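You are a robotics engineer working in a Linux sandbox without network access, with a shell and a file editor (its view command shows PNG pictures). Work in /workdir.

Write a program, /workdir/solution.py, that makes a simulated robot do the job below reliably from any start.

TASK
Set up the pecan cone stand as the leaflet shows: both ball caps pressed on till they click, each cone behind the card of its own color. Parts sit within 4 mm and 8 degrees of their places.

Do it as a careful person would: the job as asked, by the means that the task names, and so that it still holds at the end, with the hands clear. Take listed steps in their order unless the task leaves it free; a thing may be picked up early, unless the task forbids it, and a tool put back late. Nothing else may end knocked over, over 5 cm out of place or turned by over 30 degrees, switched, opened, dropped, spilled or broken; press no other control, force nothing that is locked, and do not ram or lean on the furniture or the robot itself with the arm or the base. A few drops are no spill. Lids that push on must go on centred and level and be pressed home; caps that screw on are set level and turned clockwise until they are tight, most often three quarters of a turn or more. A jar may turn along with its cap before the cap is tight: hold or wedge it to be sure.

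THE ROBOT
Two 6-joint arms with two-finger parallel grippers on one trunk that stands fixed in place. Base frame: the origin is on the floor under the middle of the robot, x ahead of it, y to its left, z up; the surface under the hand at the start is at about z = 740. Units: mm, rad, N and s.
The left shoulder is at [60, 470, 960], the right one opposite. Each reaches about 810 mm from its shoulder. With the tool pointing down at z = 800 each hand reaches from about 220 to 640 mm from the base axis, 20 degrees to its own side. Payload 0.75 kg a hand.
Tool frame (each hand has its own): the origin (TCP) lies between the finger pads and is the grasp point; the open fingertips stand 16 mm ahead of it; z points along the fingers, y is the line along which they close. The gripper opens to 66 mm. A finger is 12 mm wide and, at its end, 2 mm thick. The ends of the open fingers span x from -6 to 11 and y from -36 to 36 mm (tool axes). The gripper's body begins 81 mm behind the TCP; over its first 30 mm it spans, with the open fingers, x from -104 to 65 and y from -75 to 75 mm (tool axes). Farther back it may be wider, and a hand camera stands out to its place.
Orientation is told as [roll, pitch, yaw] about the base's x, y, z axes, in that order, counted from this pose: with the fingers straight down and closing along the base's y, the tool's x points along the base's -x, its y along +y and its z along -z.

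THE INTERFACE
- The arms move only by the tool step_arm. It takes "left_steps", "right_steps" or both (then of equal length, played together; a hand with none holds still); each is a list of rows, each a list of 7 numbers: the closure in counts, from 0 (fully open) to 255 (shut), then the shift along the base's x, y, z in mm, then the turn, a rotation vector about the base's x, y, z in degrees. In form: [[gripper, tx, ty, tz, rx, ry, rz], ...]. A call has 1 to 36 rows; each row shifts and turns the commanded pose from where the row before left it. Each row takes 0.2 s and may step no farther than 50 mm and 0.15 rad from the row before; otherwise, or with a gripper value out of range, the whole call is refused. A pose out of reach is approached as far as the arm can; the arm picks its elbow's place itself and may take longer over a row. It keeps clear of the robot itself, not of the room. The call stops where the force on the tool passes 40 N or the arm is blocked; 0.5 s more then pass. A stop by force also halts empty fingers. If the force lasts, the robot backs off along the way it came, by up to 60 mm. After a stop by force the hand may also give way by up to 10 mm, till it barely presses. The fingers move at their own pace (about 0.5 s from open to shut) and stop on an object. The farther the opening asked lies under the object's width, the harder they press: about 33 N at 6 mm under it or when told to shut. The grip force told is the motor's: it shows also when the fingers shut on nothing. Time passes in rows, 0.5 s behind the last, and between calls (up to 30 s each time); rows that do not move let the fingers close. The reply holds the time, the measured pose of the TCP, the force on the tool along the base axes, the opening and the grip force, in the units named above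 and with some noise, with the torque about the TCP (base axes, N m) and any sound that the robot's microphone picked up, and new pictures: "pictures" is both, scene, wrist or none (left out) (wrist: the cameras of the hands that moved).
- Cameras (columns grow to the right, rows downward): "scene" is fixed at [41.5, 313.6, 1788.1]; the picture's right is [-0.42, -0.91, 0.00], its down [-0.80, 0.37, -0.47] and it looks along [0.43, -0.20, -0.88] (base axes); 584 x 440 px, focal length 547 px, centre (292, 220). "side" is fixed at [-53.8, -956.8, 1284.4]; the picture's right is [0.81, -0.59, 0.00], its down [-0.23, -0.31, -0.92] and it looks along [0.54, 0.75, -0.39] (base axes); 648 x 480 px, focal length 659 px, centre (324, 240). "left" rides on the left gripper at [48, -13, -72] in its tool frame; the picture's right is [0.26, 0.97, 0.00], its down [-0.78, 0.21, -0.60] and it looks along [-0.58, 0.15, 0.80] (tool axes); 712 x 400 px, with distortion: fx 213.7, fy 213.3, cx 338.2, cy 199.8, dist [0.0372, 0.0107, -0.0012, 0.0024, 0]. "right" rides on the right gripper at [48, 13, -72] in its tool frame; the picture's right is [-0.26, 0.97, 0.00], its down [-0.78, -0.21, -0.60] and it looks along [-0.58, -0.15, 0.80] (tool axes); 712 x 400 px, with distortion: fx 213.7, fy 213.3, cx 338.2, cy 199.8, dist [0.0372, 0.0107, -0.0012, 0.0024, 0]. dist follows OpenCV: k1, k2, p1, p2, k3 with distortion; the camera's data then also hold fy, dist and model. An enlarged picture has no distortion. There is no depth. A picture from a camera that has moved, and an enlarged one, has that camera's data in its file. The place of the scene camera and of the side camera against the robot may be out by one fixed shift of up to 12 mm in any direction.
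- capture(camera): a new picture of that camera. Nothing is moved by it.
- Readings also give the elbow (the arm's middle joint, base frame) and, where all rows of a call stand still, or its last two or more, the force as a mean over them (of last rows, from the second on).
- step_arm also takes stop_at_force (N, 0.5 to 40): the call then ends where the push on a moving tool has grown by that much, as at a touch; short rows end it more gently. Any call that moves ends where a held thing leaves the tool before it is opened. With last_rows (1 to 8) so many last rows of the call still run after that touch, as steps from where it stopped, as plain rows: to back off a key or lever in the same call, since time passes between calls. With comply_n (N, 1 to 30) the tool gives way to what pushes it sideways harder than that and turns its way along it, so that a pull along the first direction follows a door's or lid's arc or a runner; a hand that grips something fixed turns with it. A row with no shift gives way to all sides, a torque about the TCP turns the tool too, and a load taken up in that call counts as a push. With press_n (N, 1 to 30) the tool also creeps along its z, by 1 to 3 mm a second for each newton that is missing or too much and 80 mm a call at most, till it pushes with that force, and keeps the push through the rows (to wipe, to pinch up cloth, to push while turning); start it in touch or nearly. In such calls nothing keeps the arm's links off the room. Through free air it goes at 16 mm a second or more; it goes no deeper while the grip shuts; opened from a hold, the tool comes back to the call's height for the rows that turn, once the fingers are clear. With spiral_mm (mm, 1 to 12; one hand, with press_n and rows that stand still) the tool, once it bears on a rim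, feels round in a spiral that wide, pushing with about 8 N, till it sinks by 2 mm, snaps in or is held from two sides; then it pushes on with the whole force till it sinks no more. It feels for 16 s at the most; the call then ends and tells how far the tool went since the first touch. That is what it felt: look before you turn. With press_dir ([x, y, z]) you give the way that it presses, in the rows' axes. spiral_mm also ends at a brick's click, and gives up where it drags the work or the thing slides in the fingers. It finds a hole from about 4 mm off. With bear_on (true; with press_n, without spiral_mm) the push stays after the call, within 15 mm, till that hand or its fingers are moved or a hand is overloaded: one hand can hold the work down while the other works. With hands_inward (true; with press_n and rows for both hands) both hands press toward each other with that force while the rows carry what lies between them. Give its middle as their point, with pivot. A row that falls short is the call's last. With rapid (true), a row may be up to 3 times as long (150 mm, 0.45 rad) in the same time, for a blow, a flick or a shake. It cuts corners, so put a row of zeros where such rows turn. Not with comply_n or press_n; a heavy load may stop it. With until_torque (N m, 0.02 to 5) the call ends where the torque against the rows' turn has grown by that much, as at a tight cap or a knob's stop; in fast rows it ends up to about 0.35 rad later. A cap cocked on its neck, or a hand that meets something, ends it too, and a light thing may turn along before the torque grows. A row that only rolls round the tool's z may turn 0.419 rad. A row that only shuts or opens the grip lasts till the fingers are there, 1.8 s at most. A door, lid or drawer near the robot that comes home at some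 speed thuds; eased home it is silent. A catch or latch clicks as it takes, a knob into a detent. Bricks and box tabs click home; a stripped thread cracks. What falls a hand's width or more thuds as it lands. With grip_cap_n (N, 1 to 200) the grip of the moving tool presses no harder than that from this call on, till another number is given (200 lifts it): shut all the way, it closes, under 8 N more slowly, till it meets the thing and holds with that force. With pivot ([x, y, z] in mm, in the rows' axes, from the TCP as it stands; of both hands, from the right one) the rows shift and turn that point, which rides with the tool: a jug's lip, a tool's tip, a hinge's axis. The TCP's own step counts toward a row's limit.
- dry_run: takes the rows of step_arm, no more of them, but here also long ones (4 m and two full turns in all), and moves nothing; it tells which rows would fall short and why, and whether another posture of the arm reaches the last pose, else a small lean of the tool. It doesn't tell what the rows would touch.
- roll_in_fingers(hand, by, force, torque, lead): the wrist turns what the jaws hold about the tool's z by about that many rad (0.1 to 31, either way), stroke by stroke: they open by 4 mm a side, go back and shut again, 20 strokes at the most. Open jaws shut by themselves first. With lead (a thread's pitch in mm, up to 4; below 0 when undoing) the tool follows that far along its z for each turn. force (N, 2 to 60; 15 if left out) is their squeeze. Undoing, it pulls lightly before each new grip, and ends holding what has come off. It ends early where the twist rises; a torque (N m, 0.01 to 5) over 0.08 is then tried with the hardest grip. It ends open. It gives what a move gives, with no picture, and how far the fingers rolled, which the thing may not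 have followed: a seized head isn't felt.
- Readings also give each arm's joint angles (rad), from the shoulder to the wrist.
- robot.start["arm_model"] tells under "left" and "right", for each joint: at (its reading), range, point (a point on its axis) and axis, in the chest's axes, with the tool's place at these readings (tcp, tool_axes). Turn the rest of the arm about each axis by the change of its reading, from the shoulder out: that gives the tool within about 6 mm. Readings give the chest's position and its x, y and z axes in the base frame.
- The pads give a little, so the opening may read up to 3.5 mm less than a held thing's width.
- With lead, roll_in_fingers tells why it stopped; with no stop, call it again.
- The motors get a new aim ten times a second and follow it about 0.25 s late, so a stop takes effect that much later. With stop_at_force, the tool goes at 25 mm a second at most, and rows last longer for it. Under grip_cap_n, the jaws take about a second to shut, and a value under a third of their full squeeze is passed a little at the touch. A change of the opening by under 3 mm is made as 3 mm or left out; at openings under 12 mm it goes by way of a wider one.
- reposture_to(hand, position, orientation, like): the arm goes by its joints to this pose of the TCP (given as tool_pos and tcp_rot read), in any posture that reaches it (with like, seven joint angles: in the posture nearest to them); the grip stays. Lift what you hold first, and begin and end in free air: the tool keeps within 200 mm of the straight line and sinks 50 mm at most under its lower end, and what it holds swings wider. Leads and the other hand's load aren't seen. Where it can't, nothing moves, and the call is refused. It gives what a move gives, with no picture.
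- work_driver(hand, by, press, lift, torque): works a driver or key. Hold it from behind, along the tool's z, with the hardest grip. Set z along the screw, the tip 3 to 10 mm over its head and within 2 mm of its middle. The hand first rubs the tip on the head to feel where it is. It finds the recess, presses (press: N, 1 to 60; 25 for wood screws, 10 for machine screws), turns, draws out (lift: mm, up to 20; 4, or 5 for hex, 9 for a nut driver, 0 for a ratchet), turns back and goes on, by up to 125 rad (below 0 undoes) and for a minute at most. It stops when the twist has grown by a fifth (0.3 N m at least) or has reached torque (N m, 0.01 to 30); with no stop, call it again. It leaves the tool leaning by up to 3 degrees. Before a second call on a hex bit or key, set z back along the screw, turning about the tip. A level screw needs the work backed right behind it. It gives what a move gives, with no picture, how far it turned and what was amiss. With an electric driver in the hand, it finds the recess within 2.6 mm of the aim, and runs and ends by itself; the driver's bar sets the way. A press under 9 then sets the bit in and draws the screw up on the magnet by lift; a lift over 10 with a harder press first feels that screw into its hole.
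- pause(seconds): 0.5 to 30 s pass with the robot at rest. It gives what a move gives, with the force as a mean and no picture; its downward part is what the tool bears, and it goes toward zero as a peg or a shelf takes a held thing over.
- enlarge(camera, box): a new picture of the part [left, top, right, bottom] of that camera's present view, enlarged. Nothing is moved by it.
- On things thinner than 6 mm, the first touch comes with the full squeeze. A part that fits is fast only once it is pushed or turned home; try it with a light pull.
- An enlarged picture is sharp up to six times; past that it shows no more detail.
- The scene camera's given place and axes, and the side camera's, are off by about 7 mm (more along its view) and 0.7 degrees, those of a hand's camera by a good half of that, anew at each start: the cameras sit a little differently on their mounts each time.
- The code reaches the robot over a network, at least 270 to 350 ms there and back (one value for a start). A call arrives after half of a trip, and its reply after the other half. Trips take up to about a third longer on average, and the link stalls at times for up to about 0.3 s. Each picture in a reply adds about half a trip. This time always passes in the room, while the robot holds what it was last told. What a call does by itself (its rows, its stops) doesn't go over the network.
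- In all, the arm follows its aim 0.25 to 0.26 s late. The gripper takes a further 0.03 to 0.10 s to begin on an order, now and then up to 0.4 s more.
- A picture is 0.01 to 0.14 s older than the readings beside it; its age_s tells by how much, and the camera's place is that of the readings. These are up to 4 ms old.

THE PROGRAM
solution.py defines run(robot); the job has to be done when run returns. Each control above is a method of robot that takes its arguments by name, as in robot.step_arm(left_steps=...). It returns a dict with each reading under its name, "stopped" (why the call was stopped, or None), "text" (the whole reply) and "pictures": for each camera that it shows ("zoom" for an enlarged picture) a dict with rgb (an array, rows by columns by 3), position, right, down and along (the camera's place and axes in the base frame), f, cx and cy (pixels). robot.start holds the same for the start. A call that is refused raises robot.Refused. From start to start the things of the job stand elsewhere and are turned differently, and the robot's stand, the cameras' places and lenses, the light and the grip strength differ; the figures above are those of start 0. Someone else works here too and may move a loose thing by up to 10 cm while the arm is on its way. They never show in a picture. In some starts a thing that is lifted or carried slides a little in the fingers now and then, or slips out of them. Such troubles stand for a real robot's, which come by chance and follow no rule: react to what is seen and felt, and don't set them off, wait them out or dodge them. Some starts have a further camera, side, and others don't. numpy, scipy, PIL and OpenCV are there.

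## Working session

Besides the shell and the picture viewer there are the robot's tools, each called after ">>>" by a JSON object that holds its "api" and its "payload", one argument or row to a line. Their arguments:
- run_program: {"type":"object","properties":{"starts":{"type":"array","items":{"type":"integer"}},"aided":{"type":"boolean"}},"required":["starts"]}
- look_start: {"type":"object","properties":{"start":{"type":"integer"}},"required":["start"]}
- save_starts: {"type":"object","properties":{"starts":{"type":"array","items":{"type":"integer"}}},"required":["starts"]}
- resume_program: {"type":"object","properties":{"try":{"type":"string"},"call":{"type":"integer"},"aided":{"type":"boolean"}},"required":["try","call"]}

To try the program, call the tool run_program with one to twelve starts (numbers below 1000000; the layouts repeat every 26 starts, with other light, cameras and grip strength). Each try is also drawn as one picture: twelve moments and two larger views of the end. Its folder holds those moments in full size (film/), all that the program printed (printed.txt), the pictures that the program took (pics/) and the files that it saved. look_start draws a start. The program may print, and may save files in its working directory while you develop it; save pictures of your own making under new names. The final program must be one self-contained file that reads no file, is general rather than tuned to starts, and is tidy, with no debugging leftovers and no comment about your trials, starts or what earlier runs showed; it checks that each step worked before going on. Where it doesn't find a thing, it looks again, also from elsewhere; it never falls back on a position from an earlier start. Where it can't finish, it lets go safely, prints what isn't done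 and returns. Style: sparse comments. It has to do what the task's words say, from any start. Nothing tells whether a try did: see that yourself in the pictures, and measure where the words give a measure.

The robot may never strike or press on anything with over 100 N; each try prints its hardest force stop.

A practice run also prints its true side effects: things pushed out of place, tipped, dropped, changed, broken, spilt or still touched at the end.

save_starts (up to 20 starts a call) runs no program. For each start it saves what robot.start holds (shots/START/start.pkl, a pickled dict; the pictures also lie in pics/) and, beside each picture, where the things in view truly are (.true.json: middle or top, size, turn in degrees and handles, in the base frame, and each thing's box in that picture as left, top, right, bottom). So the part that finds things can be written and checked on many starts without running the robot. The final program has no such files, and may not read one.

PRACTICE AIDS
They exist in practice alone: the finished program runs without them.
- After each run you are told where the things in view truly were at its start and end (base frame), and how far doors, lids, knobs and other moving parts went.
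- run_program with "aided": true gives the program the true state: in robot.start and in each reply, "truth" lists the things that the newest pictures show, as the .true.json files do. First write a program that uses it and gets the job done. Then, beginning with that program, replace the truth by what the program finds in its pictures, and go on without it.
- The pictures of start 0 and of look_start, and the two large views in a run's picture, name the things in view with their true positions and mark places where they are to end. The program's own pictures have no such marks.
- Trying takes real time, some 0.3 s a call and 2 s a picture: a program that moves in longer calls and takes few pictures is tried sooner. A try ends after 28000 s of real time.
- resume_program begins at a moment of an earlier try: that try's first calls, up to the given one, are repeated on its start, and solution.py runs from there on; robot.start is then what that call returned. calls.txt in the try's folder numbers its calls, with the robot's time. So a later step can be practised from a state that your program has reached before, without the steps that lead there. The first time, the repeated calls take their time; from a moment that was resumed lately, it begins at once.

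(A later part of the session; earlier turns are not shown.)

```bash
cd /workdir && cat src/e_arm.py src/f_sight.py
```

```text
# ---------------------------------------------------------------- arms

UPPER, FORE, HAND, BEND = 305.94, 300.0, 199.7, 0.1974
LOW, HIGH = np.array([[-2.0, -1.5, 0.42, -2.7, 0.2, -2.98], [2.0, 1.21, 2.9, 2.7, 2.14, 2.98]])
SWEEP = np.array([550, 550, 450, 220, 220, 150])
SIDES = {"left": -1.0, "right": 1.0}
TIP, OPEN = np.array([3.5, 0.0, 16.0]), 66.0

# how far each joint trails its aim (rad): by the weights' levers, by torque (N m), by friction, which grows with the load
SAG = np.array([[0, 0, 0, 0], [-45, -35, -6.4, -0.4], [0, -32.5, -25.5, -12.8],
                [0, 0, -43.4, 5.9], [0, 0, -17.4, -2.5], [0, 0, 0, 6.8]]) / 1000
SOFTNESS = 1 / np.array([60.0, 265, 227, 56, 150, 56])
FRICTION, FRICTION_GROWTH = np.array([2.1, 2, 3.3, 1.4, 2.5, 2.3]) / 1000, np.array([0, 0.62, 0.51, 0, 0, 0])
# how far a joint goes before its friction is taken to have turned, and before it trails steadily
REVERSAL, RUN_UP = np.array([[3, 0.7, 1.5, 4, 3, 4], [9, 8, 24, 8, 12, 8]]) / 1000

# spread of what calibration finds: joint offsets, flex of shoulder and elbow, the camera's mount, height
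ERRORS = np.r_[rad([1.5, 1, 1, 3, 2, 3]), 0.01, 0.01, 4, 4, 6, rad([0.4, 0.4, 0.4]), 2]


def shoulder(side):
    return np.array([60.0, -470.0 * side, 960.0])


def chain(side, q):
    """The tool's pose, the joints' axes, a point on each, and the frames of upper arm and forearm."""
    waist = rz(side * q[0])
    upper, fore = waist @ ry(q[1] + BEND), waist @ ry(q[1] + q[2])
    rolled = fore @ rz(side * q[3])
    R = rolled @ ry(q[4]) @ rz(side * q[5])
    top = shoulder(side)
    elbow = top + upper[:, 2] * UPPER
    wrist = elbow + fore[:, 2] * FORE
    axes = np.array([side * Z, waist[:, 1], waist[:, 1], side * fore[:, 2], rolled[:, 1], side * R[:, 2]])
    points = np.array([top, top, elbow, wrist, wrist, wrist])
    return pose(R, wrist + R[:, 2] * HAND), axes, points, (pose(upper, top), pose(rolled, elbow))


def forward(side, q):
    return chain(side, q)[0]


def jacobian(side, q, pivot):
    _, axes, points, _ = chain(side, q)
    return np.vstack([np.cross(axes, pivot - points).T, axes.T])


def inverse(side, T):
    """Joint angles for one or many poses, with the elbow up and the wrist bent forward; straight if out of reach."""
    x, y, z = np.moveaxis(T[..., :3, 3] - HAND * T[..., :3, 2] - shoulder(side), -1, 0)
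    d = np.clip(np.sqrt(x * x + y * y + z * z), 100, UPPER + FORE - 0.01)
    heading, pitch = np.arctan2(y, x), np.arctan2(np.hypot(x, y), z)
    q1 = pitch - np.arccos((UPPER ** 2 + d * d - FORE ** 2) / (2 * UPPER * d)) - BEND
    pitch = pitch + np.arccos((FORE ** 2 + d * d - UPPER ** 2) / (2 * FORE * d))
    c, s, cp, sp = (f(a)[..., None] for a in (heading, pitch) for f in (np.cos, np.sin))
    ahead, across, up = c * T[..., 0, :3] + s * T[..., 1, :3], c * T[..., 1, :3] - s * T[..., 0, :3], T[..., 2, :3]
    under, along = cp * ahead - sp * up, sp * ahead + cp * up
    return np.stack([side * heading, q1, pitch - q1, side * np.arctan2(across[..., 2], under[..., 2]),
                     np.arccos(np.clip(along[..., 2], -1, 1)), side * np.arctan2(along[..., 1], -along[..., 0])], -1)


def levers(side, q):
    """For each joint, the levers (m) of weights at elbow, wrist, along the tool and beside it."""
    T, axes, points, _ = chain(side, q)
    arms = np.array([points[2] - points[1], points[3] - points[2], 200 * T[:3, 2], 200 * T[:3, 0]])
    carried = np.arange(6)[:, None] <= [1, 2, 5, 5]
    return axes @ np.cross(Z, arms).T * carried / 1000


def body(margin, blur, *solids, pitch=6.0):
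    """A thing without edges to look for, given by convex solids and the room to be kept round it."""
    shape = Shape()
    for corners in solids:
        shape.solid(corners)
    thing = Thing("body", shape=shape.bound(pitch))
    thing.margin, thing.blur = margin, blur
    return thing


def slices(*levels):
    return [(x, y, z) for xs, ys, zs in levels for x in xs for y in ys for z in zs]


def arm_bodies(side):
    """Two fingers, hand, forearm and upper arm."""
    fingers = []
    for s in (1, -1):
        tip, pad = ((-1.5, 8.5), (0, 2 * s), [16]), ((-7, 11.5), (1.5 * s, 8 * s), [0])
        neck, root = ((-21, 19), (5 * s, 22 * s), [-38]), ((-22, 26), (6 * s, 29 * s), (-52, -81))
        fingers.append(body(1.0, 1.5, slices(tip, pad, neck), slices(neck, root), pitch=3.0))
    hand = body(4.0, 3.0, slices(((-24, 24), (-75, 75), (-108, -81))), slices(((-33, 33), (-38, 38), (-215, -95))),
                slices(((36, 64), (13 * side - 13, 13 * side + 13), (-96, -66))),
                slices(((-100, -56), (-23, 23), [-92]), ((-106, -30), (-23, 23), [-112]), ((-70, -30), (-23, 23), [-138])))
    fore = body(12.0, 8.0, slices(((-25, 25), (-25, 25), (0, 190))), slices(((-28, 28), (-38, 38), (190, 325))), pitch=15.0)
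    upper = body(15.0, 10.0, slices(((-85, 30), (-40, 40), (0, 335))), pitch=25.0)
    return fingers + [hand, fore, upper]


class Trouble(Exception):
    """A step didn't go as planned; the thing at hand is then looked for and taken up anew."""


class Arm:
    """One arm. Its true pose T is its reading, put right by the calibration and by the last look."""

    def __init__(self, robot, name):
        self.robot, self.name, self.side = robot, name, SIDES[name]
        self.errors, self.bias = np.zeros(len(ERRORS)), np.zeros(6)
        self.bodies, self.ghosts = arm_bodies(self.side), arm_bodies(self.side)
        self.closure, self.snapped = 0, False
        # the thing in the fingers, its pose in the tool's frame, the kind of hold, and the opening below which it is lost
        self.held, self.grip, self.grips, self.least_width = None, None, None, 0.0
        # for each joint: what it trails beyond the model when it goes back and forth, and the way it last went
        self.trail, self.way = np.zeros((2, 6)), np.zeros(6)
        self.note(robot.start)
        self.mount = inv(forward(self.side, self.q)) @ camera_pose(robot.start["pictures"][name])
        self.aim, self.aim_known = forward(self.side, self.q), False

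    def note(self, reply):
        roll, pitch, yaw = reply[self.name + "_tcp_rot"]
        self.width, self.joints = reply[self.name + "_gripper_width"], list(reply[self.name + "_joint angles"])
        self.load = reply[self.name + "_contact_force"][2]
        self.stand_at(pose(rz(yaw) @ ry(pitch) @ rx(roll) @ DOWN, reply[self.name + "_tool_pos"]))

    def stand_at(self, reading):
        self.q = inverse(self.side, reading)
        self.update()

    def update(self):
        self.T = self.place(self.bodies, self.q, self.width)
        if self.held:
            self.held.T = self.T @ self.grip

    def flexed(self, q, errors):
        q = q + errors[:6]
        q[1:3] += errors[6:8] * (levers(self.side, q)[1:3, :2].sum(1) - [0.4, 0.25]) / 0.25
        return q

    def place(self, bodies, q, width):
        """Puts the bodies where the arm is at these readings; gives the tool's pose."""
        T, _, _, (upper, fore) = chain(self.side, self.flexed(q, self.errors))
        T = twist(self.bias + np.r_[0, 0, self.errors[14], 0, 0, 0], T[:3, 3]) @ T
        for thing, frame in zip(bodies, (T @ at(y=width / 2), T @ at(y=-width / 2), T, fore, upper)):
            thing.T = frame
        return T

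    def camera_on(self, T, errors):
        return T @ twist(errors[8:14], self.mount[:3, 3]) @ self.mount

    def camera_at(self, q, errors):
        return self.camera_on(at(z=errors[14]) @ forward(self.side, self.flexed(q, errors)), errors)

    def solve(self, T):
        """The readings at which the tool is truly at T, or None."""
        q = inverse(self.side, twist(-self.bias - np.r_[0, 0, self.errors[14], 0, 0, 0], T[:3, 3]) @ T)
        if q[2] < BEND + 0.05:
            return None
        q -= self.errors[:6]
        q -= self.flexed(q, self.errors) - q - self.errors[:6]
        return q if (q > LOW).all() and (q < HIGH).all() else None

    def aim_for(self, q, force=np.zeros(3)):
        torque = jacobian(self.side, q, forward(self.side, q)[:3, 3])[:3].T @ force / 1000
        sag = (levers(self.side, q) * SAG).sum(1) + SOFTNESS * torque
        back, forth = self.trail
        return q + sag + self.way * (FRICTION + FRICTION_GROWTH * abs(sag)) + back + (forth - back) * (1 + self.way) / 2

    def play(self, aims):
        """Sends joint aims as rows of the tool's pose."""
        for first in range(0, len(aims), 36):
            rows = []
            for q in aims[first:first + 36]:
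                T = forward(self.side, q)
                step = np.r_[T[:3, 3] - self.aim[:3, 3], deg(rotvec(T[:3, :3] @ self.aim[:3, :3].T))]
                step /= max(1, norm(step[:3]) / 49, norm(step[3:]) / 8.5)
                rows.append([self.closure, *step.tolist()])
                self.aim = pose(rot(rad(step[3:])) @ self.aim[:3, :3], self.aim[:3, 3] + step[:3])
            self.send(rows)

    def send(self, rows, **options):
        self.heed(self.robot.step_arm(**{self.name + "_steps": rows}, **options))

    def heed(self, reply):
        self.note(reply)
        self.snapped |= bool(re.search("heard:.*(snap|click)", reply["text"]))
        if reply["stopped"]:
            self.aim, self.aim_known = forward(self.side, self.q), False
            if "left the tool" in reply["stopped"]:
                self.least_width = np.inf
        if self.has_dropped:
            raise Trouble(f"the {self.held} slipped out of the {self.name} hand")
        if reply["stopped"]:
            raise Trouble(f"the {self.name} arm was stopped")

    @property
    def has_dropped(self):
        return self.held is not None and self.width < self.least_width

    def reset_aim(self):
        """Tells the robot outright where to aim, since the sum of many rows drifts; in free air only."""
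        if not self.aim_known:
            self.way[:] = 0
        aim = self.aim if self.aim_known else forward(self.side, self.aim_for(self.q))
        angles = Rotation.from_matrix(aim[:3, :3] @ DOWN).as_euler("xyz").tolist()
        with suppress(self.robot.Refused):
            reply = self.robot.reposture_to(hand=self.name, position=aim[:3, 3].tolist(), orientation=angles, like=self.joints)
            self.aim, self.aim_known = aim, True
            self.heed(reply)

    def follow(self, path, learn=0.0):
        """Runs through joint readings, and learns that share of what the joints still lack at the end."""
        aims, before = [], self.q
        for q in path:
            self.way = np.clip(self.way + (q - before) / REVERSAL, -1, 1)
            aims.append(self.aim_for(q))
            before = q
        self.play(aims + aims[-1:])
        shares = learn * (0.65 + 0.35 * np.outer([-1, 1], self.way))
        self.trail = np.clip(self.trail + shares * (path[-1] - self.q), -0.012, 0.012)

    def sweep(self, route, speed=38.0):
        """Goes through joint readings, by straight lines in the joints' space."""
        path = []
        for a, b in zip(route, route[1:]):
            rows = max(norm((b - a) * SWEEP), 315 * norm(b - a)) / speed
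            if rows > 0.05:
                path += [a + (b - a) * t for t in eased(rows)]
        self.follow(path or route[-1:])

    def straight(self, A, B, speed):
        """Joint readings along the line from A to B at speed mm a row, or None beyond the reach."""
        xi = untwist(B @ inv(A), A[:3, 3])
        path = [self.solve(between(A, B, t)) for t in eased(max(norm(xi[:3]), 300 * norm(xi[3:])) / speed)]
        if any(q is None for q in path) or abs(np.diff([path[0]] + path, axis=0)).max() > 1:
            return None
        return path

    def move(self, *poses, speed=15.0):
        paths = [self.straight(A, B, speed) for A, B in zip((self.T,) + poses, poses)]
        if None in paths:
            raise Trouble(f"out of the {self.name} arm's reach")
        self.follow(sum(paths, []))

    def descend(self, T, onward, learn):
        """Comes down to T in free air. Each joint takes a run-up, so that its friction is as on the way onward."""
        goals = [self.solve(goal) for goal in (raised(self.T, 5), raised(T, 11), T, raised(T, -onward))]
        if any(q is None for q in goals):
            raise Trouble(f"out of the {self.name} arm's reach")
        up, top, q, end = goals
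        way = np.where(end - q > -0.2 * REVERSAL, 1, -1)
        top = q - way * np.maximum(way * (q - top), RUN_UP)
        there = [up + (top - up) * t for t in eased(norm((top - up) * SWEEP) / 14 + 0.01)]
        self.follow([up] + there + [top + (q - top) * t for t in (0, 0, 0.3, 0.6, 0.85, 1)], learn)

    def push(self, *forces):
        """Bears down where the tool stands, with one force (N) after the other."""
        self.way = np.sign(np.linalg.solve(jacobian(self.side, self.q, self.T[:3, 3]), -np.eye(6)[2])) * [0, 1, 1, 0, 0, 0]
        self.play([self.aim_for(self.q, -force * Z) for force in forces])

    def hold(self, thing, grip):
        """Takes it that the thing sits in the fingers at grip, but may have slid along the pads."""
        self.held, self.grip, tool = thing, grip, inv(grip)
        thing.sit(self, grip, spread((1.0, 0.4, 1.0), (0.7, 1.5, 0.5), tool[:3, :3]), apply(tool, TIP))
        self.update()

    def miss(self, T, points):
        """How far points that ride with the tool are from where they would be with the tool at T."""
        return apply(T, points) - apply(self.T, points)

    def set_fingers(self, width, force=200):
        self.closure = int(np.clip(round((OPEN - width) / 0.2588), 0, 255))
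        self.send([[self.closure, 0, 0, 0, 0, 0, 0]] * (3 if force > 100 else 7), grip_cap_n=force)


def eased(rows):
    """Shares of a way of so many full rows, with a gentle start and end."""
    n = int(np.ceil(rows)) + (2 if rows > 1 else 0)
    steps = np.minimum(np.minimum(np.arange(n) + 1, n - np.arange(n) - 0.3) / 2.2, 1) if n > 1 else np.ones(1)
    return np.cumsum(steps) / steps.sum()


# ---------------------------------------------------------------- what is where

KIT = (("base", None, 1), ("shelf", None, 2), ("sign", "dark", 1), ("cone", "red", 2), ("cone", "green", 2),
       ("cone", "blue", 2), ("cap", "red", 2), ("leaflet", "white", 1))
WORK_MIDDLE, WORK_HALF = np.array([520.0, 0.0, TABLE]), np.array([330.0, 520.0])
# the robot's platform reaches this far forward; with the pedestals of the arms, it hides some of the table
PLATFORM = 172
TRUNK = [body(0.0, 3.0, corners, pitch=5000) for corners in (
    slices(((40, PLATFORM), (-610, 610), (770, 835))),
    *(np.vstack([shoulder(side) + 68 * circle(10) + z * Z for z in (-125, 60)]) for side in SIDES.values()))]


def round_about(centre, half, height=0.0):
    """The corners of a box that stands on centre."""
    half = half * np.ones(2)
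    return np.array(slices(((-half[0], half[0]), (-half[1], half[1]), (0, height)))) + centre


class Calibration:
    """The errors of an arm, as a freedom of the views of its camera."""

    def __init__(self, arm):
        self.arm, self.z, self.readings = arm, arm.errors / ERRORS, {}

    def set(self, z):
        for view, q in self.readings.items():
            view.T = squared_up(self.arm.camera_at(q, z * ERRORS) @ inv(self.arm.camera_at(q, self.z * ERRORS)) @ view.T)
        self.z, self.arm.errors = z, z * ERRORS
        self.arm.update()

    def slopes(self, q):
        T = self.arm.camera_at(q, self.z * ERRORS)
        moved = (self.arm.camera_at(q, (self.z + d) * ERRORS) for d in np.eye(len(ERRORS)) * 1e-3)
        return np.array([untwist(M @ inv(T), T[:3, 3]) for M in moved]).T * 1e3

    def motion(self, trace):
        if trace.view not in self.readings:
            return np.zeros((len(trace), len(ERRORS)))
        return -trace.motion(trace.view.eye) @ self.slopes(self.readings[trace.view])


class Snapshot:
    """The state of a fit, and how good it is."""

    def __init__(self, movable, freedoms, merit=-np.inf, sure=()):
        self.poses, self.zs = {m: squared_up(m.T) for m in movable}, {f: f.z for f in freedoms}
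        self.merit, self.sure = merit, sure

    def restore(self):
        for m, T in self.poses.items():
            m.T = T
        for freedom, z in self.zs.items():
            freedom.z = z


class Scene:
    """The things on the table and the cameras that keep track of them."""

    def __init__(self, robot):
        self.robot, self.things, self.edge = robot, [], None
        # each thing that has yet to be found, with those that sit on it
        self.lost = [stocked_rack()] + [[Thing(kind, paint)] for kind, paint, count in KIT for _ in range(count)]
        self.arms = {name: Arm(robot, name) for name in SIDES}
        self.lenses = {name: View(picture) for name, picture in robot.start["pictures"].items()}
        self.fixed = {name: lens.T for name, lens in self.lenses.items() if name not in SIDES}

    def all(self, kind, paint=None):
        return [t for t in self.things if t.kind == kind and paint in (None, t.paint)]

    def family(self, thing):
        return [thing] + [member for t in self.things if t.on is thing for member in self.family(t)]

    def screens(self):
        return [part for arm in self.arms.values() for part in arm.bodies] + TRUNK

    def lens(self, camera):
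        arm, like = self.arms.get(camera), self.lenses[camera]
        T = arm.camera_on(arm.T, arm.errors) if arm else self.fixed[camera]
        return Lens(T, like.f, like.c, like.w, like.h, self.screens())

    def snap(self, camera, P):
        """A picture of the camera, enlarged to hold the points P."""
        lens = self.lens(camera)
        size = np.array([lens.w, lens.h])
        uv = np.clip(lens.project(np.asarray(P))[0], 0, size)
        half = size / 2 * np.clip((np.ptp(uv, axis=0) / size).max(), 1 / 6, 1)
        middle = np.clip((uv.min(0) + uv.max(0)) / 2, half, size - half)
        box = np.r_[middle - half, middle + half].round().astype(int).tolist()
        view = View(self.robot.enlarge(camera=camera, box=box)["pictures"]["zoom"], camera)
        if camera in self.arms:
            self.arms[camera].stand_at(view.T @ inv(self.arms[camera].mount))
        view.T, view.screens = self.lens(camera).T, [copy(part) for part in self.screens()]
        return view

    def lose(self, thing, fallen=True):
        group = self.family(thing)
        self.things, thing.on = [t for t in self.things if t not in group], None
        thing.fallen = fallen and thing.kind not in ("base", "rack")
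        if fallen:
            thing.upset()
        self.lost.append(group)

    def gather(self, views, centre=WORK_MIDDLE, half=WORK_HALF):
        """Adds those of the lost things that show in the views; for a fallen one, the first has to be a hand's."""
        for group in [group for group in self.lost if views[0].camera in self.arms or not group[0].fallen]:
            sure, T = detect(views, group, centre, half, self.things)
            if sure > 0.68:
                self.find_at(group, T, views)

    def find_at(self, group, T, views):
        """Notes where a thing has turned up, how it lies and on what."""
        if group in self.lost:
            self.lost.remove(group)
            self.things += group
        put(group, T)
        thing, rests = group[0], [rest for rest, _ in RESTS[group[0].kind]]
        if thing.facing is not None:
            contrast, way = hole_of(views[0], thing)
            thing.facing = way * (contrast > 0.35)
        thing.on, thing.rest = None, int(np.argmin([tilt_of(T @ inv(rest)) for rest in rests]))
        if thing.rest and thing.kind in BLANKS and upside_down(views, thing):
            thing.T = thing.T @ twist(np.r_[0, 0, 0, np.pi * Y], thing.shape.middle)
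        floors = [t for t in self.things if t.kind in FLOORS and t.middle[2] < thing.middle[2] - 4 and gap(thing, t, 3) < 3]
        lie = thing.T @ inv(rests[thing.rest])
        if floors and thing.fallen:
            thing.on = max(floors, key=lambda t: t.middle[2])
        elif tilt_of(lie) < rad(4) and abs(lie[2, 3] - TABLE) < 3.5:
            put(group, at(*lie[:2, 3], TABLE, yaw_of(lie)) @ rests[thing.rest])
            thing.fallen = False

    def review(self, views, sought=None):
        """Looks anew for the things that the views should show and hardly do; gives those that have moved or gone."""
        changed = []
        near_by = [t for t in self.things if not sought or norm(t.middle - sought.middle) < 120 + t.shape.radius]
        for thing in sorted(near_by, key=lambda t: t.on is not None):
            if thing not in self.things or thing.kind == "leaflet" or isinstance(thing.on, Arm):
                continue
            group, before = self.family(thing), copy(thing)
            others = [t for t in self.things if t not in group]
            sure = quality([Trace(view, group, others, most=150) for view in views], thing)
            shown = share_shown(views, group, others)
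            if sure > (0.93 if thing is sought else 0.6) or shown < 0.3 or thing.fallen and sure > 0.5:
                continue
            near, T = rate(views, group, before.T, others)
            far, S = detect(views, group, before.middle, (140, 140), others)
            if far > max(near + (0.04 if thing is sought or not sought else 0.2), 0.68):
                T = S
            elif near < max(sure + 0.1, 0.68) or thing.on is not None:
                T = before.T
            put(group, before.T)
            if norm(apply(T, thing.shape.middle) - before.middle) > 4:
                thing.upset()
                self.find_at(group, T, views)
                changed.append(thing)
            elif max(sure, near) < 0.3 and (thing is sought or thing.on is None and shown > 0.6):
                self.lose(thing)
                changed.append(thing)
        return changed

    def find_edge(self, views):
        """Where the table ends on the robot's side."""
        xs = np.arange(360.0, 150, -3)
        P = np.array([[(x, y, TABLE) for y in range(-400, 500, 20)] for x in xs])
        drops = []
        for view in views:
            v, u, shown = view.pixels(P)
            light = np.where(shown & ~view.covered(self.things)[v, u], tone(view.smooth[v, u])[..., 0], np.nan)
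            drops.append(light[:-4] - light[4:])
        drops = np.hstack(drops)
        steep = ((drops > 0.15).sum(1) > 0.6 * np.isfinite(drops).sum(1) + 3)
        nearest = min(apply(t.T, t.shape.wires)[:, 0].min() for t in self.things)
        self.edge = min(xs[4:][steep].max() + 3, nearest) if steep.any() else nearest

    def freedom(self, thing, scale):
        if thing.on is None or thing.fallen:
            L = spread((0.6, 0.6, 0.3), 0.35) if thing.fallen else sliding(0.6, 0.35)
            return Freedom(self.family(thing), L * scale, thing.middle)
        home = thing.on.T @ thing.seat
        pivot = apply(home, thing.pivot)
        L = np.kron(np.eye(2), home[:3, :3]) @ thing.play * scale
        return Freedom(self.family(thing), L, pivot, untwist(thing.T @ inv(home), pivot))

    def look(self, cameras, P, focus, thorough=False):
        return self.fit([self.snap(camera, P) for camera in cameras], focus, thorough)

    def fit(self, views, focus, thorough=False):
        """Fits all that shows to the views, searching more widely till the fit is good.

        focus tells for some things how many times their usual play they may be off; gives how sure each of them is."""
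        groups = [[t for t in self.family(thing) if t is thing or t not in focus] for thing in focus]
        groups.append([t for t in self.things if not any(t in group for group in groups)])
        traced = lambda: [[Trace(v, group, self.things, most=300) for v in views if group] for group in groups]
        arms = {}
        for name, arm in self.arms.items():
            riding = [m for v in views if v.camera == name for m in (v, *v.screens)] + [arm.held] * bool(arm.held)
            if riding:
                arms[arm] = Freedom(riding, spread(1.6, 0.4), arm.T[:3, 3] - arm.bias[:3], arm.bias)
        own = {thing: self.freedom(thing, focus.get(thing, 1)) for thing in self.things}
        freedoms = [*arms.values(), *own.values(), *map(Swell, views)]
        freedoms += [Freedom([v], spread(0.6, 0.05), next(iter([*focus, *self.things])).middle) for v in views if v.camera in self.fixed]
        movable = views + self.things + [part for view in views for part in view.screens]
        best = first = Snapshot(movable, freedoms)
        for afresh, arms_by, things_too in ((True, 0, False), (True, 1, True), (False, len(groups), False), (False, 0, True)):
            (first if afresh else best).restore()
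            traces = traced()
            for freedom in arms.values():
                search([t for some in traces[::-1][:arms_by] for t in some if len(t) > 15], freedom)
            for thing, some in zip(focus, traces * things_too):
                slid = isinstance(thing.on, Arm) and not afresh and (thorough or best.sure[0] < 0.6)
                search(some, own[thing], scale=3 if slid else 1)
            for reaches in ((5, 4, 3), (2, 2)):
                traces = traced()
                refine(sum(traces, []), freedoms, reaches)
            sure = [quality(some, thing) for thing, some in zip(focus, traces)]
            stray = sum(f.z @ f.z for f in arms.values())
            merit = np.mean(sure or 0) + 0.3 * support(traces[-1]) - 0.002 * stray - 0.01 * (best is not first)
            if merit > best.merit:
                best = Snapshot(movable, freedoms, merit, sure)
            if min(best.sure, default=0) > 0.8 and not thorough:
                break
        best.restore()
        sure, biases = best.sure, {arm: f.L @ f.z for arm, f in arms.items()}
        for arm, bias in biases.items():
            arm.bias = bias
            if arm.held:
                arm.grip = squared_up(inv(arm.place(arm.bodies, arm.q, arm.width)) @ arm.held.T)
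            arm.update()
        for card in self.all("card") * bool(min(sure, default=0) > 0.6):
            for view in views * (card.paint is None):
                card.tones.append(tone(view.smooth[within(Trace(view, [card], self.things), card)]))
        return sure
```

```bash
cd /workdir && cat src/g_motion.py; cat src/h_plan.py | head -c 15000
```

```text
# ---------------------------------------------------------------- getting about

CALIBRATION_VIEWS = (((420, -300, 960), 0, 0, 0), ((430, -250, 960), 90, 0, 0), ((430, -250, 960), -70, 0, 0),
                     ((450, -120, 960), -30, 30, 50), ((330, -120, 950), 50, 0, 0), ((400, -80, 950), 50, 35, 50),
                     ((300, -100, 950), 140, 20, 50), ((330, -330, 980), 20, 35, 30), ((400, -200, 960), 30, 30, 80),
                     ((380, -150, 980), -20, 15, 0), ((450, -200, 990), 110, 25, 20), ((350, -220, 970), 60, 40, 30))


def pointing(position, yaw=0.0, lean=0.0, toward=0.0):
    """A tool pose: fingers down, turned by yaw, then leaning toward a heading; in degrees."""
    return pose(rot(rz(rad(toward)) @ -Y * rad(lean)) @ rz(rad(yaw)) @ DOWN, position)


def grown_way(start, goal, clear):
    """A way through the joints' space, found by growing a tree of clear moves from either end; or None."""
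    rng = np.random.default_rng(0)
    trees = [[start]], [[goal]]
    nearest = lambda tree, q: min(tree, key=lambda way: norm((way[-1] - q) * SWEEP))
    for k in range(1200):
        toward = start + (goal - start) * rng.random(6) + rng.normal(size=6) * 0.45 - [0, 0.4, 0, 0, 0, 0]
        toward = np.clip(toward, LOW + 0.05, HIGH - 0.05)
        way = nearest(trees[k % 2], toward)
        q = way[-1] + (toward - way[-1]) * min(1, rng.uniform(30, 150) / norm((toward - way[-1]) * SWEEP))
        if clear(way[-1], q):
            trees[k % 2].append(way + [q])
            rest = nearest(trees[1 - k % 2], q)
            if clear(q, rest[-1]):
                way = (way + [q] + rest[::-1])[::-1 if k % 2 else 1]
                short = way[:1]
                while len(way) > 1:
                    way = way[next(i for i in range(len(way) - 1, 0, -1) if i == 1 or clear(way[0], way[i])):]
                    short.append(way[0])
                return short
    return None


class Cell(Scene):
    """The scene, with ways through it for the arms."""

    def __init__(self, robot):
        super().__init__(robot)
        self.table = body(0.0, 0.0, slices(((0, 1200), (-1200, 900), (600, TABLE))), pitch=5000)
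        # the robot's own platform, and what lies to both sides of the work
        self.bounds = [body(margin, 0.0, slices(limits), pitch=5000) for margin, limits in (
            (5.0, ((-300, PLATFORM), (-700, 700), (600, 835))), (-20.0, ((-300, 1200), (590, 900), (600, 2000))),
            (5.0, ((200, 1200), (-1200, -590), (600, 860))))]
        self.parks = {}

    def other(self, arm):
        return next(a for a in self.arms.values() if a is not arm)

    def room(self, arm, q, width, others, limit, load=None):
        """The least room, beyond their margins, between others and the arm at q with a load (shape and grip)."""
        T = arm.place(arm.ghosts, q, width)
        moving = arm.ghosts + ([Thing("load", T=T @ load[1], shape=load[0])] if load else [])
        apart = norm(np.array([m.middle for m in moving])[:, None] - [o.middle for o in others], axis=2)
        apart -= np.add.outer([m.shape.radius for m in moving], [o.shape.radius for o in others])
        for i, k in zip(*np.nonzero(apart < limit + 30)):
            margin = moving[i].margin + others[k].margin
            limit = min(limit, gap(moving[i], others[k], limit + margin) - margin)
        return limit

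    def obstacles(self, *without):
        return [t for t in self.things if t not in without] + self.bounds + [self.table]

    def above(self, arm, q, height, inward=0):
        """The readings with the tool raised from where it is at q, and drawn in toward the shoulder."""
        T = arm.place(arm.ghosts, q, arm.width)
        T[2, 3] = max(T[2, 3], height)
        toward = unit((shoulder(arm.side) - T[:3, 3]) * [1, 1, 0])
        ways = (arm.solve(pose(p=toward * d) @ T) for d in range(inward, inward + 200, 20))
        return next((way for way in ways if way is not None), q)

    def route(self, arm, goal, apart):
        """Joint readings to pass through on a clear way to goal, or None; there the arms are so far apart."""
        load = arm.held and (arm.held.shape, arm.grip)
        others = self.obstacles(arm.held) + self.other(arm).bodies
        room = lambda q, limit: self.room(arm, q, arm.width, others, limit, load)
        if self.room(arm, goal, arm.width, self.other(arm).bodies, apart, load) < apart:
            return None
        ends = [(q, room(q, 25)) for q in (arm.q, goal)]

        @cache
        def clear(a, b):
            a, b = np.array(a), np.array(b)
            length, gone = norm((b - a) * SWEEP), 0
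            while gone < length:
                q = a + (b - a) * gone / length
                need = min(20, *(min(r - 2, 10) + 0.08 * norm((q - end) * SWEEP) for end, r in ends))
                spare = room(q, need + 40) - need
                if spare < 0:
                    return False
                gone += spare + max(need, 5) * 0.7
            return True

        options = [[arm.q, goal]]
        for height in (830, 880, 930, 990, 1050, 1110):
            a, b = (self.above(arm, q, height) for q in (arm.q, goal))
            for inward in (0, 100, 200):
                via = [self.above(arm, q, height, inward) for q in (arm.q, goal)]
                options += [[arm.q, via[0], goal], [arm.q, via[1], goal], [arm.q, *via, goal], [arm.q, a, *via, b, goal]]
        for option in sorted(options, key=lambda o: norm(np.diff(o, axis=0) * SWEEP, axis=1).sum()):
            if all(clear(tuple(a), tuple(b)) for a, b in zip(option, option[1:])):
                return option
        return grown_way(arm.q, goal, lambda a, b: clear(tuple(a), tuple(b))) if apart < 10 else None

    def travel(self, arm, T, giving_way=True):
        """Takes the tool to T by a clear way; the other arm makes room if it has to."""
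        if not arm.aim_known:
            arm.reset_aim()
        far = norm(T[:3, 3] - arm.T[:3, 3]) > 80
        if far:
            arm.bias = np.zeros(6)
            arm.update()
        goal = arm.solve(T)
        if goal is None:
            raise Trouble(f"out of the {arm.name} arm's reach")
        route = self.route(arm, goal, 30 if giving_way else 2)
        if route is None and giving_way:
            self.park(self.other(arm))
            route = self.route(arm, goal, 2)
        if route is None:
            raise Trouble(f"no clear way for the {arm.name} arm")
        arm.sweep(route)
        if far:
            arm.reset_aim()

    def park(self, arm):
        self.travel(arm, self.parks[arm.name], giving_way=False)

    def parking_places(self, arm):
        """Poses out of the way, those first that hide least of the table from the fixed cameras."""
        P = WORK_MIDDLE + np.c_[np.mgrid[-280:281:40, -480:481:40].reshape(2, -1).T, np.zeros(15 * 25)]
        places = []
        for heading in (-70, -40, -10, 20, 50) if arm.side > 0 else (-5, -25, -45):
            T = pointing(shoulder(arm.side) + rz(rad(heading)) @ [270, 0, 110], heading)
            arm.place(arm.ghosts, arm.solve(T), OPEN)
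            hidden = sum((~in_sight(eye[:3, 3], P, arm.ghosts)).mean() * (1 if name == "scene" else 0.3)
                         for name, eye in self.fixed.items())
            places.append((hidden + 0.0002 * arm.side * heading, T))
        return [T for _, T in sorted(places, key=lambda place: place[0])]

    def overview(self, camera):
        views = [self.snap(camera, round_about(np.array([500, y, TABLE]), (260, 200))) for y in (300, 20, -270)]
        for view in views:
            view.doubt = (12.0, 0.5)
        return views

    def survey(self):
        """Finds the kit, and calibrates the cameras and the arms on it."""
        places = {name: self.parking_places(arm) for name, arm in self.arms.items()}
        views = []
        for turn in (1, 0):
            self.parks = {name: some[0 if turn else -1] for name, some in places.items()}
            for name, arm in self.arms.items():
                self.travel(arm, self.parks[name])
            views += self.overview("scene")
            self.gather(views[-3:])
            if len(self.lost) < 4:
                break
        if len(self.lost) > 9:
            raise Trouble("the kit isn't to be seen")
        self.parks = {name: some[0] for name, some in places.items()}
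        views = self.calibrate(views)
        self.find_edge(views)
        for thing in [t for t in self.things if t.on is None]:
            traces = [Trace(view, self.family(thing), self.things) for view in views]
            if max(quality([trace], thing) * (len(trace) > 10) for trace in traces) < 0.6 or support(traces) < 0.4:
                self.lose(thing, fallen=False)
        self.gather(views)
        self.look_about([view for view in views if view.camera in self.fixed])
        return True

    def look_about(self, views, turn=0):
        """Searches the table for lost parts with the hands' cameras, first where such a part last was."""
        wanted = lambda: [group[0] for group in self.lost if group[0].kind != "leaflet"]
        spots = [np.array([x, y, TABLE]) for x in (340, 520, 700) for y in (-390, -130, 130, 390)]
        spots += [np.r_[thing.middle[:2], TABLE] for thing in wanted() if thing.fallen]
        taken = []
        while wanted() and spots:
            spot = spots.pop(np.argmin([norm(spot - wanted()[0].middle) for spot in spots]))
            arm = self.arms["left" if spot[1] > 0 else "right"]
            ahead = unit((spot - shoulder(arm.side)) * [1, 1, 0])
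            heading = deg(np.arctan2(ahead[1], ahead[0]))
            lean = np.clip((norm(spot - shoulder(arm.side)) - 420) / 10, 0, 30)
            with suppress(Trouble):
                if not arm.held:
                    arm.set_fingers(OPEN)
                self.travel(arm, pointing(spot - (40 + 5 * lean) * ahead + 240 * Z, heading + turn, lean, heading))
                close = self.snap(arm.name, round_about(spot, 150))
                self.fit([close], {})
                taken.append(close)
                self.gather([close, *(view for view in views if view.inside(view.project(spot)[0]))], spot, (160, 190))
        for group in [group for group in self.lost if group[0].fallen and group[0].shape.lines and taken]:
            sure, T = detect_askew(taken + views, group, self.things)
            if sure > 0.85:
                self.find_at(group, T, taken)

    def calibrate(self, views):
        fits = {name: Calibration(arm) for name, arm in self.arms.items()}
        freedoms = [*fits.values(), Freedom(self.things, sliding(15, 0.8), WORK_MIDDLE)]
        freedoms += [self.freedom(thing, 5) for thing in self.things if thing.on is None]
        marks = [t for t in self.things if t.kind != "leaflet"]
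        freedoms.append(Freedom(views, spread(9, 0.7), views[0].eye))
        traces = [Trace(view, marks) for view in views]
        doubt = refine(traces, freedoms, (5, 4, 3))
        for k, (name, arm) in enumerate(self.arms.items()):
            fit, own = fits[name], slice(k * len(ERRORS), (k + 1) * len(ERRORS))
            for (x, y, z), yaw, lean, toward in CALIBRATION_VIEWS:
                if len(fit.readings) == 8:
                    break
                try:
                    self.travel(arm, pointing((x, y if arm.side > 0 else 80 - y, z), arm.side * yaw, lean, arm.side * toward))
                except Trouble:
                    continue
                view = self.snap(name, apply(self.lens(name).T, [(-100, -93, 100), (110, 30, 100)]))
                J, expected = fit.slopes(arm.q), view.T
                S = J @ doubt[own, own] @ J.T + spread(2.5, 0.5) ** 2 + spread((12, 12, 0), 0) ** 2 * (not fit.readings)
                free = Freedom([view] + view.screens, 1.3 * np.linalg.cholesky(S), view.eye)
                search([Trace(view, marks)], free, 1500)
                trace = Trace(view, marks)
                refine([trace], [free], (5, 4, 3, 2))
                if support([trace]) > 0.55:
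                    eye = expected[:3, 3]
                    freedoms.append(Freedom([view], spread(0.4, 0.08), eye, untwist(view.T @ inv(expected), eye)))
                    fit.readings[view] = arm.q
                    traces.append(trace)
                    doubt = refine(traces, freedoms, (3, 2))
            self.park(arm)
            if len(fit.readings) < 5:
                raise Trouble(f"the {name} arm couldn't be calibrated")
        for camera in self.fixed.keys() - {"scene"}:
            some = [Trace(view, marks) for view in self.overview(camera)]
            free = Freedom([trace.view for trace in some], spread(10, 0.7), self.fixed[camera][:3, 3])
            search(some, free, 1500)
            refine(some, [free], (5, 4, 3, 2))
            if support(some) > 0.6:
                freedoms.append(free)
                traces += some
        views = [trace.view for trace in traces]
        refine([Trace(view, marks) for view in views], freedoms, (3, 2, 2))
        self.fixed = {view.camera: view.T for view in views if view.camera in self.fixed}
        return views


# ---------------------------------------------------------------- holds

def pinch(point, closing, approach):
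    R = np.column_stack([np.cross(closing, approach), closing, approach])
    return pose(R, point - R @ TIP)


class Grips:
    """The ways to hold a kind of thing, as tool poses in its frame; turns leave the thing looking the same."""

    def __init__(self, kind, closing, width, opening, rise, points, leans, turns=1, past=0.0, force=200, ups=(Z,)):
        self.closing, self.width, self.opening, self.rise, self.force = closing, width, opening, rise, force
        self.turns = np.array([at(yaw=2 * np.pi * k / turns) for k in range(turns)])
        hand, thing = arm_bodies(1)[2], Thing(kind)
        half = thing.shape.box_half @ abs(ups[0])
        # to get hold of something very thin, the fingertips have to go on down till they touch what it lies on
        self.sink = 3.3 * (half < 2)
        poses, costs = [], []
        for (point, cost), up, lean, sense in product(points, ups, rad(leans), (1, -1)):
            approach = rot(closing * lean) @ -up
            lift = 5 * abs(np.sin(lean)) * ((point - thing.shape.middle) @ up + half < 4)
            hand.T = pinch(point + past * approach + lift * up, sense * closing, approach)
            if gap(hand, thing, 10) > 6:
                poses.append(hand.T)
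                costs.append(cost + 0.6 * lean ** 2)
        self.poses, self.costs = np.array(poses), np.array(costs)


def both_ways(most, step):
    return np.arange(-most, most + 1, step)


LIFTS = {
    "board": Grips("board", X, 10, 22, 50, [((0, 5, 66), 0), ((0, 25, 88), 0.3), ((0, -20, 66), 0.3)], both_ways(50, 10)),
    "shelf": Grips("shelf", Y, 54, 66, 30, [((x, 0, 2.5), abs(x) / 12) for x in (-18, 0, 18)], both_ways(40, 10), turns=2),
    "cap": Grips("cap", Y, 23.6, 36, 35, [((0, 0, 10.9), 0)], range(0, 51, 10), turns=24, past=4),
    "cone": Grips("cone", Y, 41, 58, 40, [((0, 0, 95), 0)], range(20, 111, 10), turns=24, past=5, force=12),
    "post": Grips("post", Y, 18, 32, 40, [((0, 0, 60), 0)], range(0, 91, 10), turns=24, past=5),
    "sign": Grips("sign", Y, 16, 34, 35, [((x, 0, 26), abs(x) / 40) for x in (-50, -25, 0, 25, 50)], both_ways(60, 15)),
    "card": Grips("card", Y, 2, 14, 25, [((0, 0, 35), 0)], both_ways(30, 10))}
# a sign that stands far off and across the arms' way is taken with the hand leaning over it, which tips it into the fingers
FAR_OFF = Grips("sign", Y, 16, 50, 35, [((x, 0, 26), abs(x) / 30) for x in both_ways(100, 25)], both_ways(60, 15))
TIPS = [twist(np.r_[0, 4 * np.sin(angle), 0, angle * X], 26 * Z) for angle in rad(both_ways(55, 10))]
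LIFTS["sign"].turns = FAR_OFF.turns = LIFTS["shelf"].turns
# what has toppled is taken by its edges or its pegs
EDGES = {
    "board": [Grips("board", Y, 58, 66, 35, [((0, 35, 95), 0)], both_ways(45, 15), past=2.5, ups=(X, -X)),
              Grips("board", Y, 8, 24, 35, [((0, -36, 97), 1), ((0, 36, 125), 1.5)], both_ways(45, 15), past=2.5, ups=(X, -X))],
    "sign": [Grips("sign", Z, 44, 60, 35, [((x, 0, 22), abs(x) / 60) for x in (-50, 0, 50)], both_ways(45, 15), past=3, ups=(Y,))],
    "card": [Grips("card", X, 56, 66, 25, [((0, 1.5, 16), 0)], both_ways(20, 10), force=8, ups=(Y,))]}
SLIDES = {
    "base": Grips("base", X, 10.4, 17.5, 35, [((u, v, 9), abs(v) / 200) for u in (-122.8, 122.8) for v in (-36, 0, 62)],
                  both_ways(45, 15)),
    "shelf": Grips("shelf", X, 37.5, 53, 30, [((u, 0, 3), 0) for u in (-34, 34)], both_ways(30, 15)),
    "sign": Grips("sign", Y, 16, 40, 35, [((x, 0, 24), abs(x) / 200) for x in (-112, -70, 70, 112)], both_ways(60, 15))}
# further holds, good enough to get a thing out from among others
SPARE = {"shelf": [Grips("shelf", Y, 54, 66, 30, [((x, 0, 2.5), abs(x) / 50) for x in both_ways(24, 12)], both_ways(60, 15)),
                   SLIDES["shelf"]]}


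def toppled(thing):
    return thing.rest > 0 and thing.kind in EDGES


def lifts(thing):
    return EDGES[thing.kind] if toppled(thing) else [LIFTS[thing.kind]]


def strain(arm, poses, holds):
    """How near to their limits each hold on a thing at each pose brings the joints; infinite beyond them."""
    strains = []
    for some in np.array_split(poses, len(poses) // 300 + 1):
        q = inverse(arm.side, some[:, None] @ holds) - arm.errors[:6]
        spare = np.minimum(q - LOW, HIGH - q)
        strains.append(np.where(spare.min(-1) > 0.04, 6 * (np.maximum(0.4 - spare, 0) ** 2).sum(-1), np.inf))
    return np.vstack(strains)


class Stances:
    """What it costs an arm to hold a thing at each of many poses, by grip and turn; room is checked on demand."""

    def __init__(self, cell, arm, thing, poses, grips, rise, extra=0.0, slant=0.3):
        self.cell, self.arm, self.thing, self.poses, self.grips, self.rise = cell, arm, thing, np.array(poses), grips, rise
        self.holds = grips.turns[None] @ grips.poses[:, None]
        tools = self.poses[0] @ self.holds
        fit = (abs(tools[..., 2, 1]) <= slant) & (tools[..., 2, 2] < 0.2)
        self.cost = np.full((len(poses),) + fit.shape, np.inf)
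        self.cost[:, fit] = sum(strain(arm, raised(self.poses, height), self.holds[fit]) for height in (0, rise + 8)) / 2
        self.best, self.checked = None, set()
        self.add_cost(0.5 * (tools[..., 2, 1] / slant) ** 2 + np.reshape(extra, (-1, 1, 1)) + grips.costs[:, None] / 2)

    def add_cost(self, cost):
        self.cost += cost
        self.best = self.cost.min(2)

    def hold(self, p, g):
        return self.holds[g, self.cost[p, g].argmin()]

    def confirm(self, p, g):
        """Whether the best turn for this pose and grip is known to have room; else its cost is put right."""
        key = p, g, self.cost[p, g].argmin()
        if key in self.checked:
            return True
        self.checked.add(key)
        self.cost[key] += self.cell.crowding(self.arm, self.thing, self.poses[p] @ self.holds[key[1:]], self.grips, self.rise)
        self.best[p, g] = self.cost[p, g].min()
        return False

    def least(self):
        """The cost of the best stance that has room."""
        while self.best.min() < np.inf and not self.confirm(*np.unravel_index(self.best.argmin(), self.best.shape)):
            pass
        return self.best.min()


def resting(x, y, yaw, level=TABLE):
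    """Many poses on a level."""
    T = np.zeros(np.shape(x) + (4, 4)) + at(z=level)
    T[..., 0, 0], T[..., 0, 1], T[..., 0, 3] = np.cos(yaw), -np.sin(yaw), x
    T[..., 1, 0], T[..., 1, 1], T[..., 1, 3] = np.sin(yaw), np.cos(yaw), y
    return T


def footprint(thing, poses):
    """For many poses of a thing, points that cover what it takes up of the table."""
    P = np.vstack(thing.shape.corners)
    outline = P[ConvexHull(apply(poses[0], P)[:, :2]).vertices]
    rim = np.vstack([np.linspace(a, b, int(norm(b - a) / 14) + 1, endpoint=False)
                     for a, b in zip(outline, np.roll(outline, 1, 0))])
    P = np.vstack([rim[::k] * share + outline.mean(0) * (1 - share) for k, share in ((1, 1), (2, 0.7), (3, 0.4), (9, 0.1))])
    return np.float32(np.c_[P, np.ones(len(P))]) @ np.float32(poses[:, :2]).transpose(0, 2, 1)


def floor_room(prints, things):
    """The least distance on the table between each footprint and the things."""
    free = np.ones((600, 400), np.uint8)
    cells = lambda P: np.round((P + [0, 900]) / 3).astype(np.int32)
    for thing in things:
        for corners in thing.shape.corners:
            cv2.fillConvexPoly(free, cv2.convexHull(cells(apply(thing.T, corners)[:, :2])), 0)
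    room = 3 * np.minimum(cv2.distanceTransform(free, cv2.DIST_L2, 5), 99).T
    batches = (np.clip(cells(some), 0, [399, 599]) for some in np.array_split(prints, len(prints) // 2000 + 1))
    return np.concatenate([room[cell[..., 0], cell[..., 1]].min(-1) for cell in batches])


# ---------------------------------------------------------------- plans

class Planner(Cell):
    """Works out which arm takes a thing how, and where it goes next."""

    def __init__(self, robot):
        super().__init__(robot)
        # tool poses at which something went wrong in the present step
        self.setbacks = []

    def crowding(self, arm, thing, tool, grips, rise):
        """What the lack of room for the open hand costs at a tool pose and above it, and what a setback there does."""
        others, room = self.obstacles(thing)[:-1], 12.0
        least = -2.5 * (thing is arm.held)
        for height in (0, rise / 2, rise):
            q = arm.solve(raised(tool, height))
            if q is None:
                return np.inf
            room = self.room(arm, q, grips.opening, others, room)
            if room < least or any(gap(part, self.table, 20) < spare for part, spare in zip(arm.ghosts, (-2, -2, 4, 12))):
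                return np.inf
        again = sum(norm(untwist(tool @ inv(T), T[:3, 3]) * [1, 1, 0.2, 100, 100, 100]) < 14 for T in self.setbacks)
        return (1 - room / 12) ** 2 + 0.8 * again

    def stances(self, thing, poses, grips=None, rise=0.0, extra=0.0, slant=0.3):
        grips = grips or LIFTS[thing.kind]
        return [Stances(self, arm, thing, poses, grips, max(rise, grips.rise), extra, slant) for arm in self.arms.values()]

    def direct(self, starts, ends):
        """The cheapest carry by one arm: cost, arm, hold, and the pose of the thing at its end."""
        for _ in range(3000):
            costs = np.array([a.best[0] + b.best for a, b in zip(starts, ends)])
            k, p, g = np.unravel_index(costs.argmin(), costs.shape)
            if costs[k, p, g] == np.inf:
                break
            if starts[k].confirm(0, g) and ends[k].confirm(p, g):
                return costs[k, p, g], starts[k].arm, starts[k].hold(0, g), ends[k].poses[p]
        return np.inf, None, None, None

    def by_table(self, starts, stops, ends):
        """The cheapest carry to a stop from which another carry leads to the end; given like a direct one."""
        for _ in range(3000):
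            first, second = (np.hstack([a.best[0] + b.best for a, b in zip(some, stops)]) for some in (starts, ends))
            costs = first.min(1) + second.min(1)
            p = costs.argmin()
            if costs[p] == np.inf:
                break
            (k, g), (j, h) = (divmod(leg[p].argmin(), leg.shape[1] // 2) for leg in (first, second))
            if starts[k].confirm(0, g) and ends[j].confirm(0, h) and stops[k].confirm(p, g) and stops[j].confirm(p, h):
                return costs[p], starts[k].arm, starts[k].hold(0, g), stops[k].poses[p]
        return np.inf, None, None, None

    def by_hand(self, thing, starts, ends):
        """The cheapest way from hand to hand: cost, giver, its hold, the pose of the thing, and the holds of both."""
        x, y, z, yaw = np.mgrid[290:400:50, -140:61:100, 1010:1071:60, 0:360:30].reshape(4, -1)
        poses = resting(x, y, rad(yaw)) @ pose(between(UPRIGHT, RESTS[thing.kind][thing.rest][0], 0.5 * toppled(thing))[:3, :3])
        poses[:, 2, 3] = z
        given, taken = copy(starts[0].grips), copy(ends[0].grips)
        given.turns = taken.turns = given.turns[:1]
        aloft = lambda some, grips: some.best[0] + Stances(self, some.arm, thing, poses, grips, 10,
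                                                           slant=0.8 if toppled(thing) else 0.3).best
        costs = np.array([aloft(starts[k], given)[:, :, None] + aloft(ends[1 - k], taken)[:, None] for k in (0, 1)])
        costs += (np.maximum(self.edge + 130 - x, 0) / 100)[:, None, None] ** 2
        tips = [grips.poses[:, :3, :3] @ TIP + grips.poses[:, :3, 3] for grips in (given, taken)]
        costs[..., norm(tips[0][:, None] - tips[1], axis=2) < 40 * (not toppled(thing))] = np.inf
        for _ in range(1500):
            k, p, g, h = np.unravel_index(costs.argmin(), costs.shape)
            if costs[k, p, g, h] == np.inf:
                break
            for some, index, part in ((starts[k], g, costs[k, :, g]), (ends[1 - k], h, costs[k, :, :, h])):
                before = some.best[0, index]
                if not some.confirm(0, index):
                    part += some.best[0, index] - before
                    break
            else:
                giver, taker, holds = starts[k].arm, ends[1 - k].arm, (given.poses[g], taken.poses[h])
                others, load = self.obstacles(thing), (thing.shape, inv(holds[0]))
                for away, before in ((0, 0), (0, 45), (60, 0)):
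                    q, other = giver.solve(backed(poses[p] @ holds[0], away)), taker.solve(backed(poses[p] @ holds[1], before))
                    if q is None or other is None:
                        break
                    hands = self.hand_at(giver, q, given.width), self.hand_at(taker, other, taken.opening)
                    if min(gap(a, b, 15) for a, b in product(*hands)) < 15:
                        costs[:, :, g, h] = np.inf
                        break
                    if min(self.room(taker, other, taken.opening, giver.ghosts + others, 5),
                           self.room(giver, q, given.opening, others, 5, load)) < 5:
                        break
                else:
                    return costs[k, p, g, h], giver, starts[k].hold(0, g), poses[p], holds
                costs[k, p, g, h] = np.inf
        return np.inf, None, None, None, None

    def hand_at(self, arm, q, width):
        arm.place(arm.ghosts, q, width)
        return arm.ghosts[:3]

    def starts(self, thing, grips=None):
        return self.stances(thing, [thing.T], grips, slant=0.8 if thing.fallen else 0.3)

    def stops(self, thing, grips=None, keep_clear=()):
        poses, extra = self.free_spots(thing, keep_clear)
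        return self.stances(thing, poses, grips, extra=extra)

    def free_spots(self, thing, keep_clear=()):
        """Poses in which a thing can be laid down on the table, or a shelf on the other one, and what each costs."""
        rest, period = RESTS[thing.kind][thing.rest * toppled(thing)]
        x, y, yaw = np.mgrid[int(self.edge):660:18, -440:507:22, 0:period:15].reshape(3, -1)
        poses = resting(x, y, rad(yaw)) @ rest
        prints = footprint(thing, poses)
        room = floor_room(prints, self.obstacles(*self.family(thing))[:-1] + list(keep_clear))
        extra = np.where(room > 14, (np.maximum(45 - room, 0) / 30) ** 2, np.inf)
        extra += np.where(prints[..., 0].min(1) > self.edge + (45 if thing.kind == "cap" else 6), 0, np.inf)
        extra += norm(poses[:, :2, 3] - thing.T[:2, 3], axis=1) / 1500
        for other in self.all("shelf") * (thing.kind == "shelf"):
            if other is not thing and self.family(other) == [other] and other.on is None:
                # set off to one side, so that the fingers can't catch both
                tops = np.array([other.T @ at(y=y, z=10) for y in (-11, 11)])
                clear = floor_room(footprint(thing, tops), keep_clear) > 10
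                poses, extra = np.vstack([poses, tops]), np.r_[extra, np.where(clear, -1.0, np.inf)]
        pick = np.argsort(extra)
```

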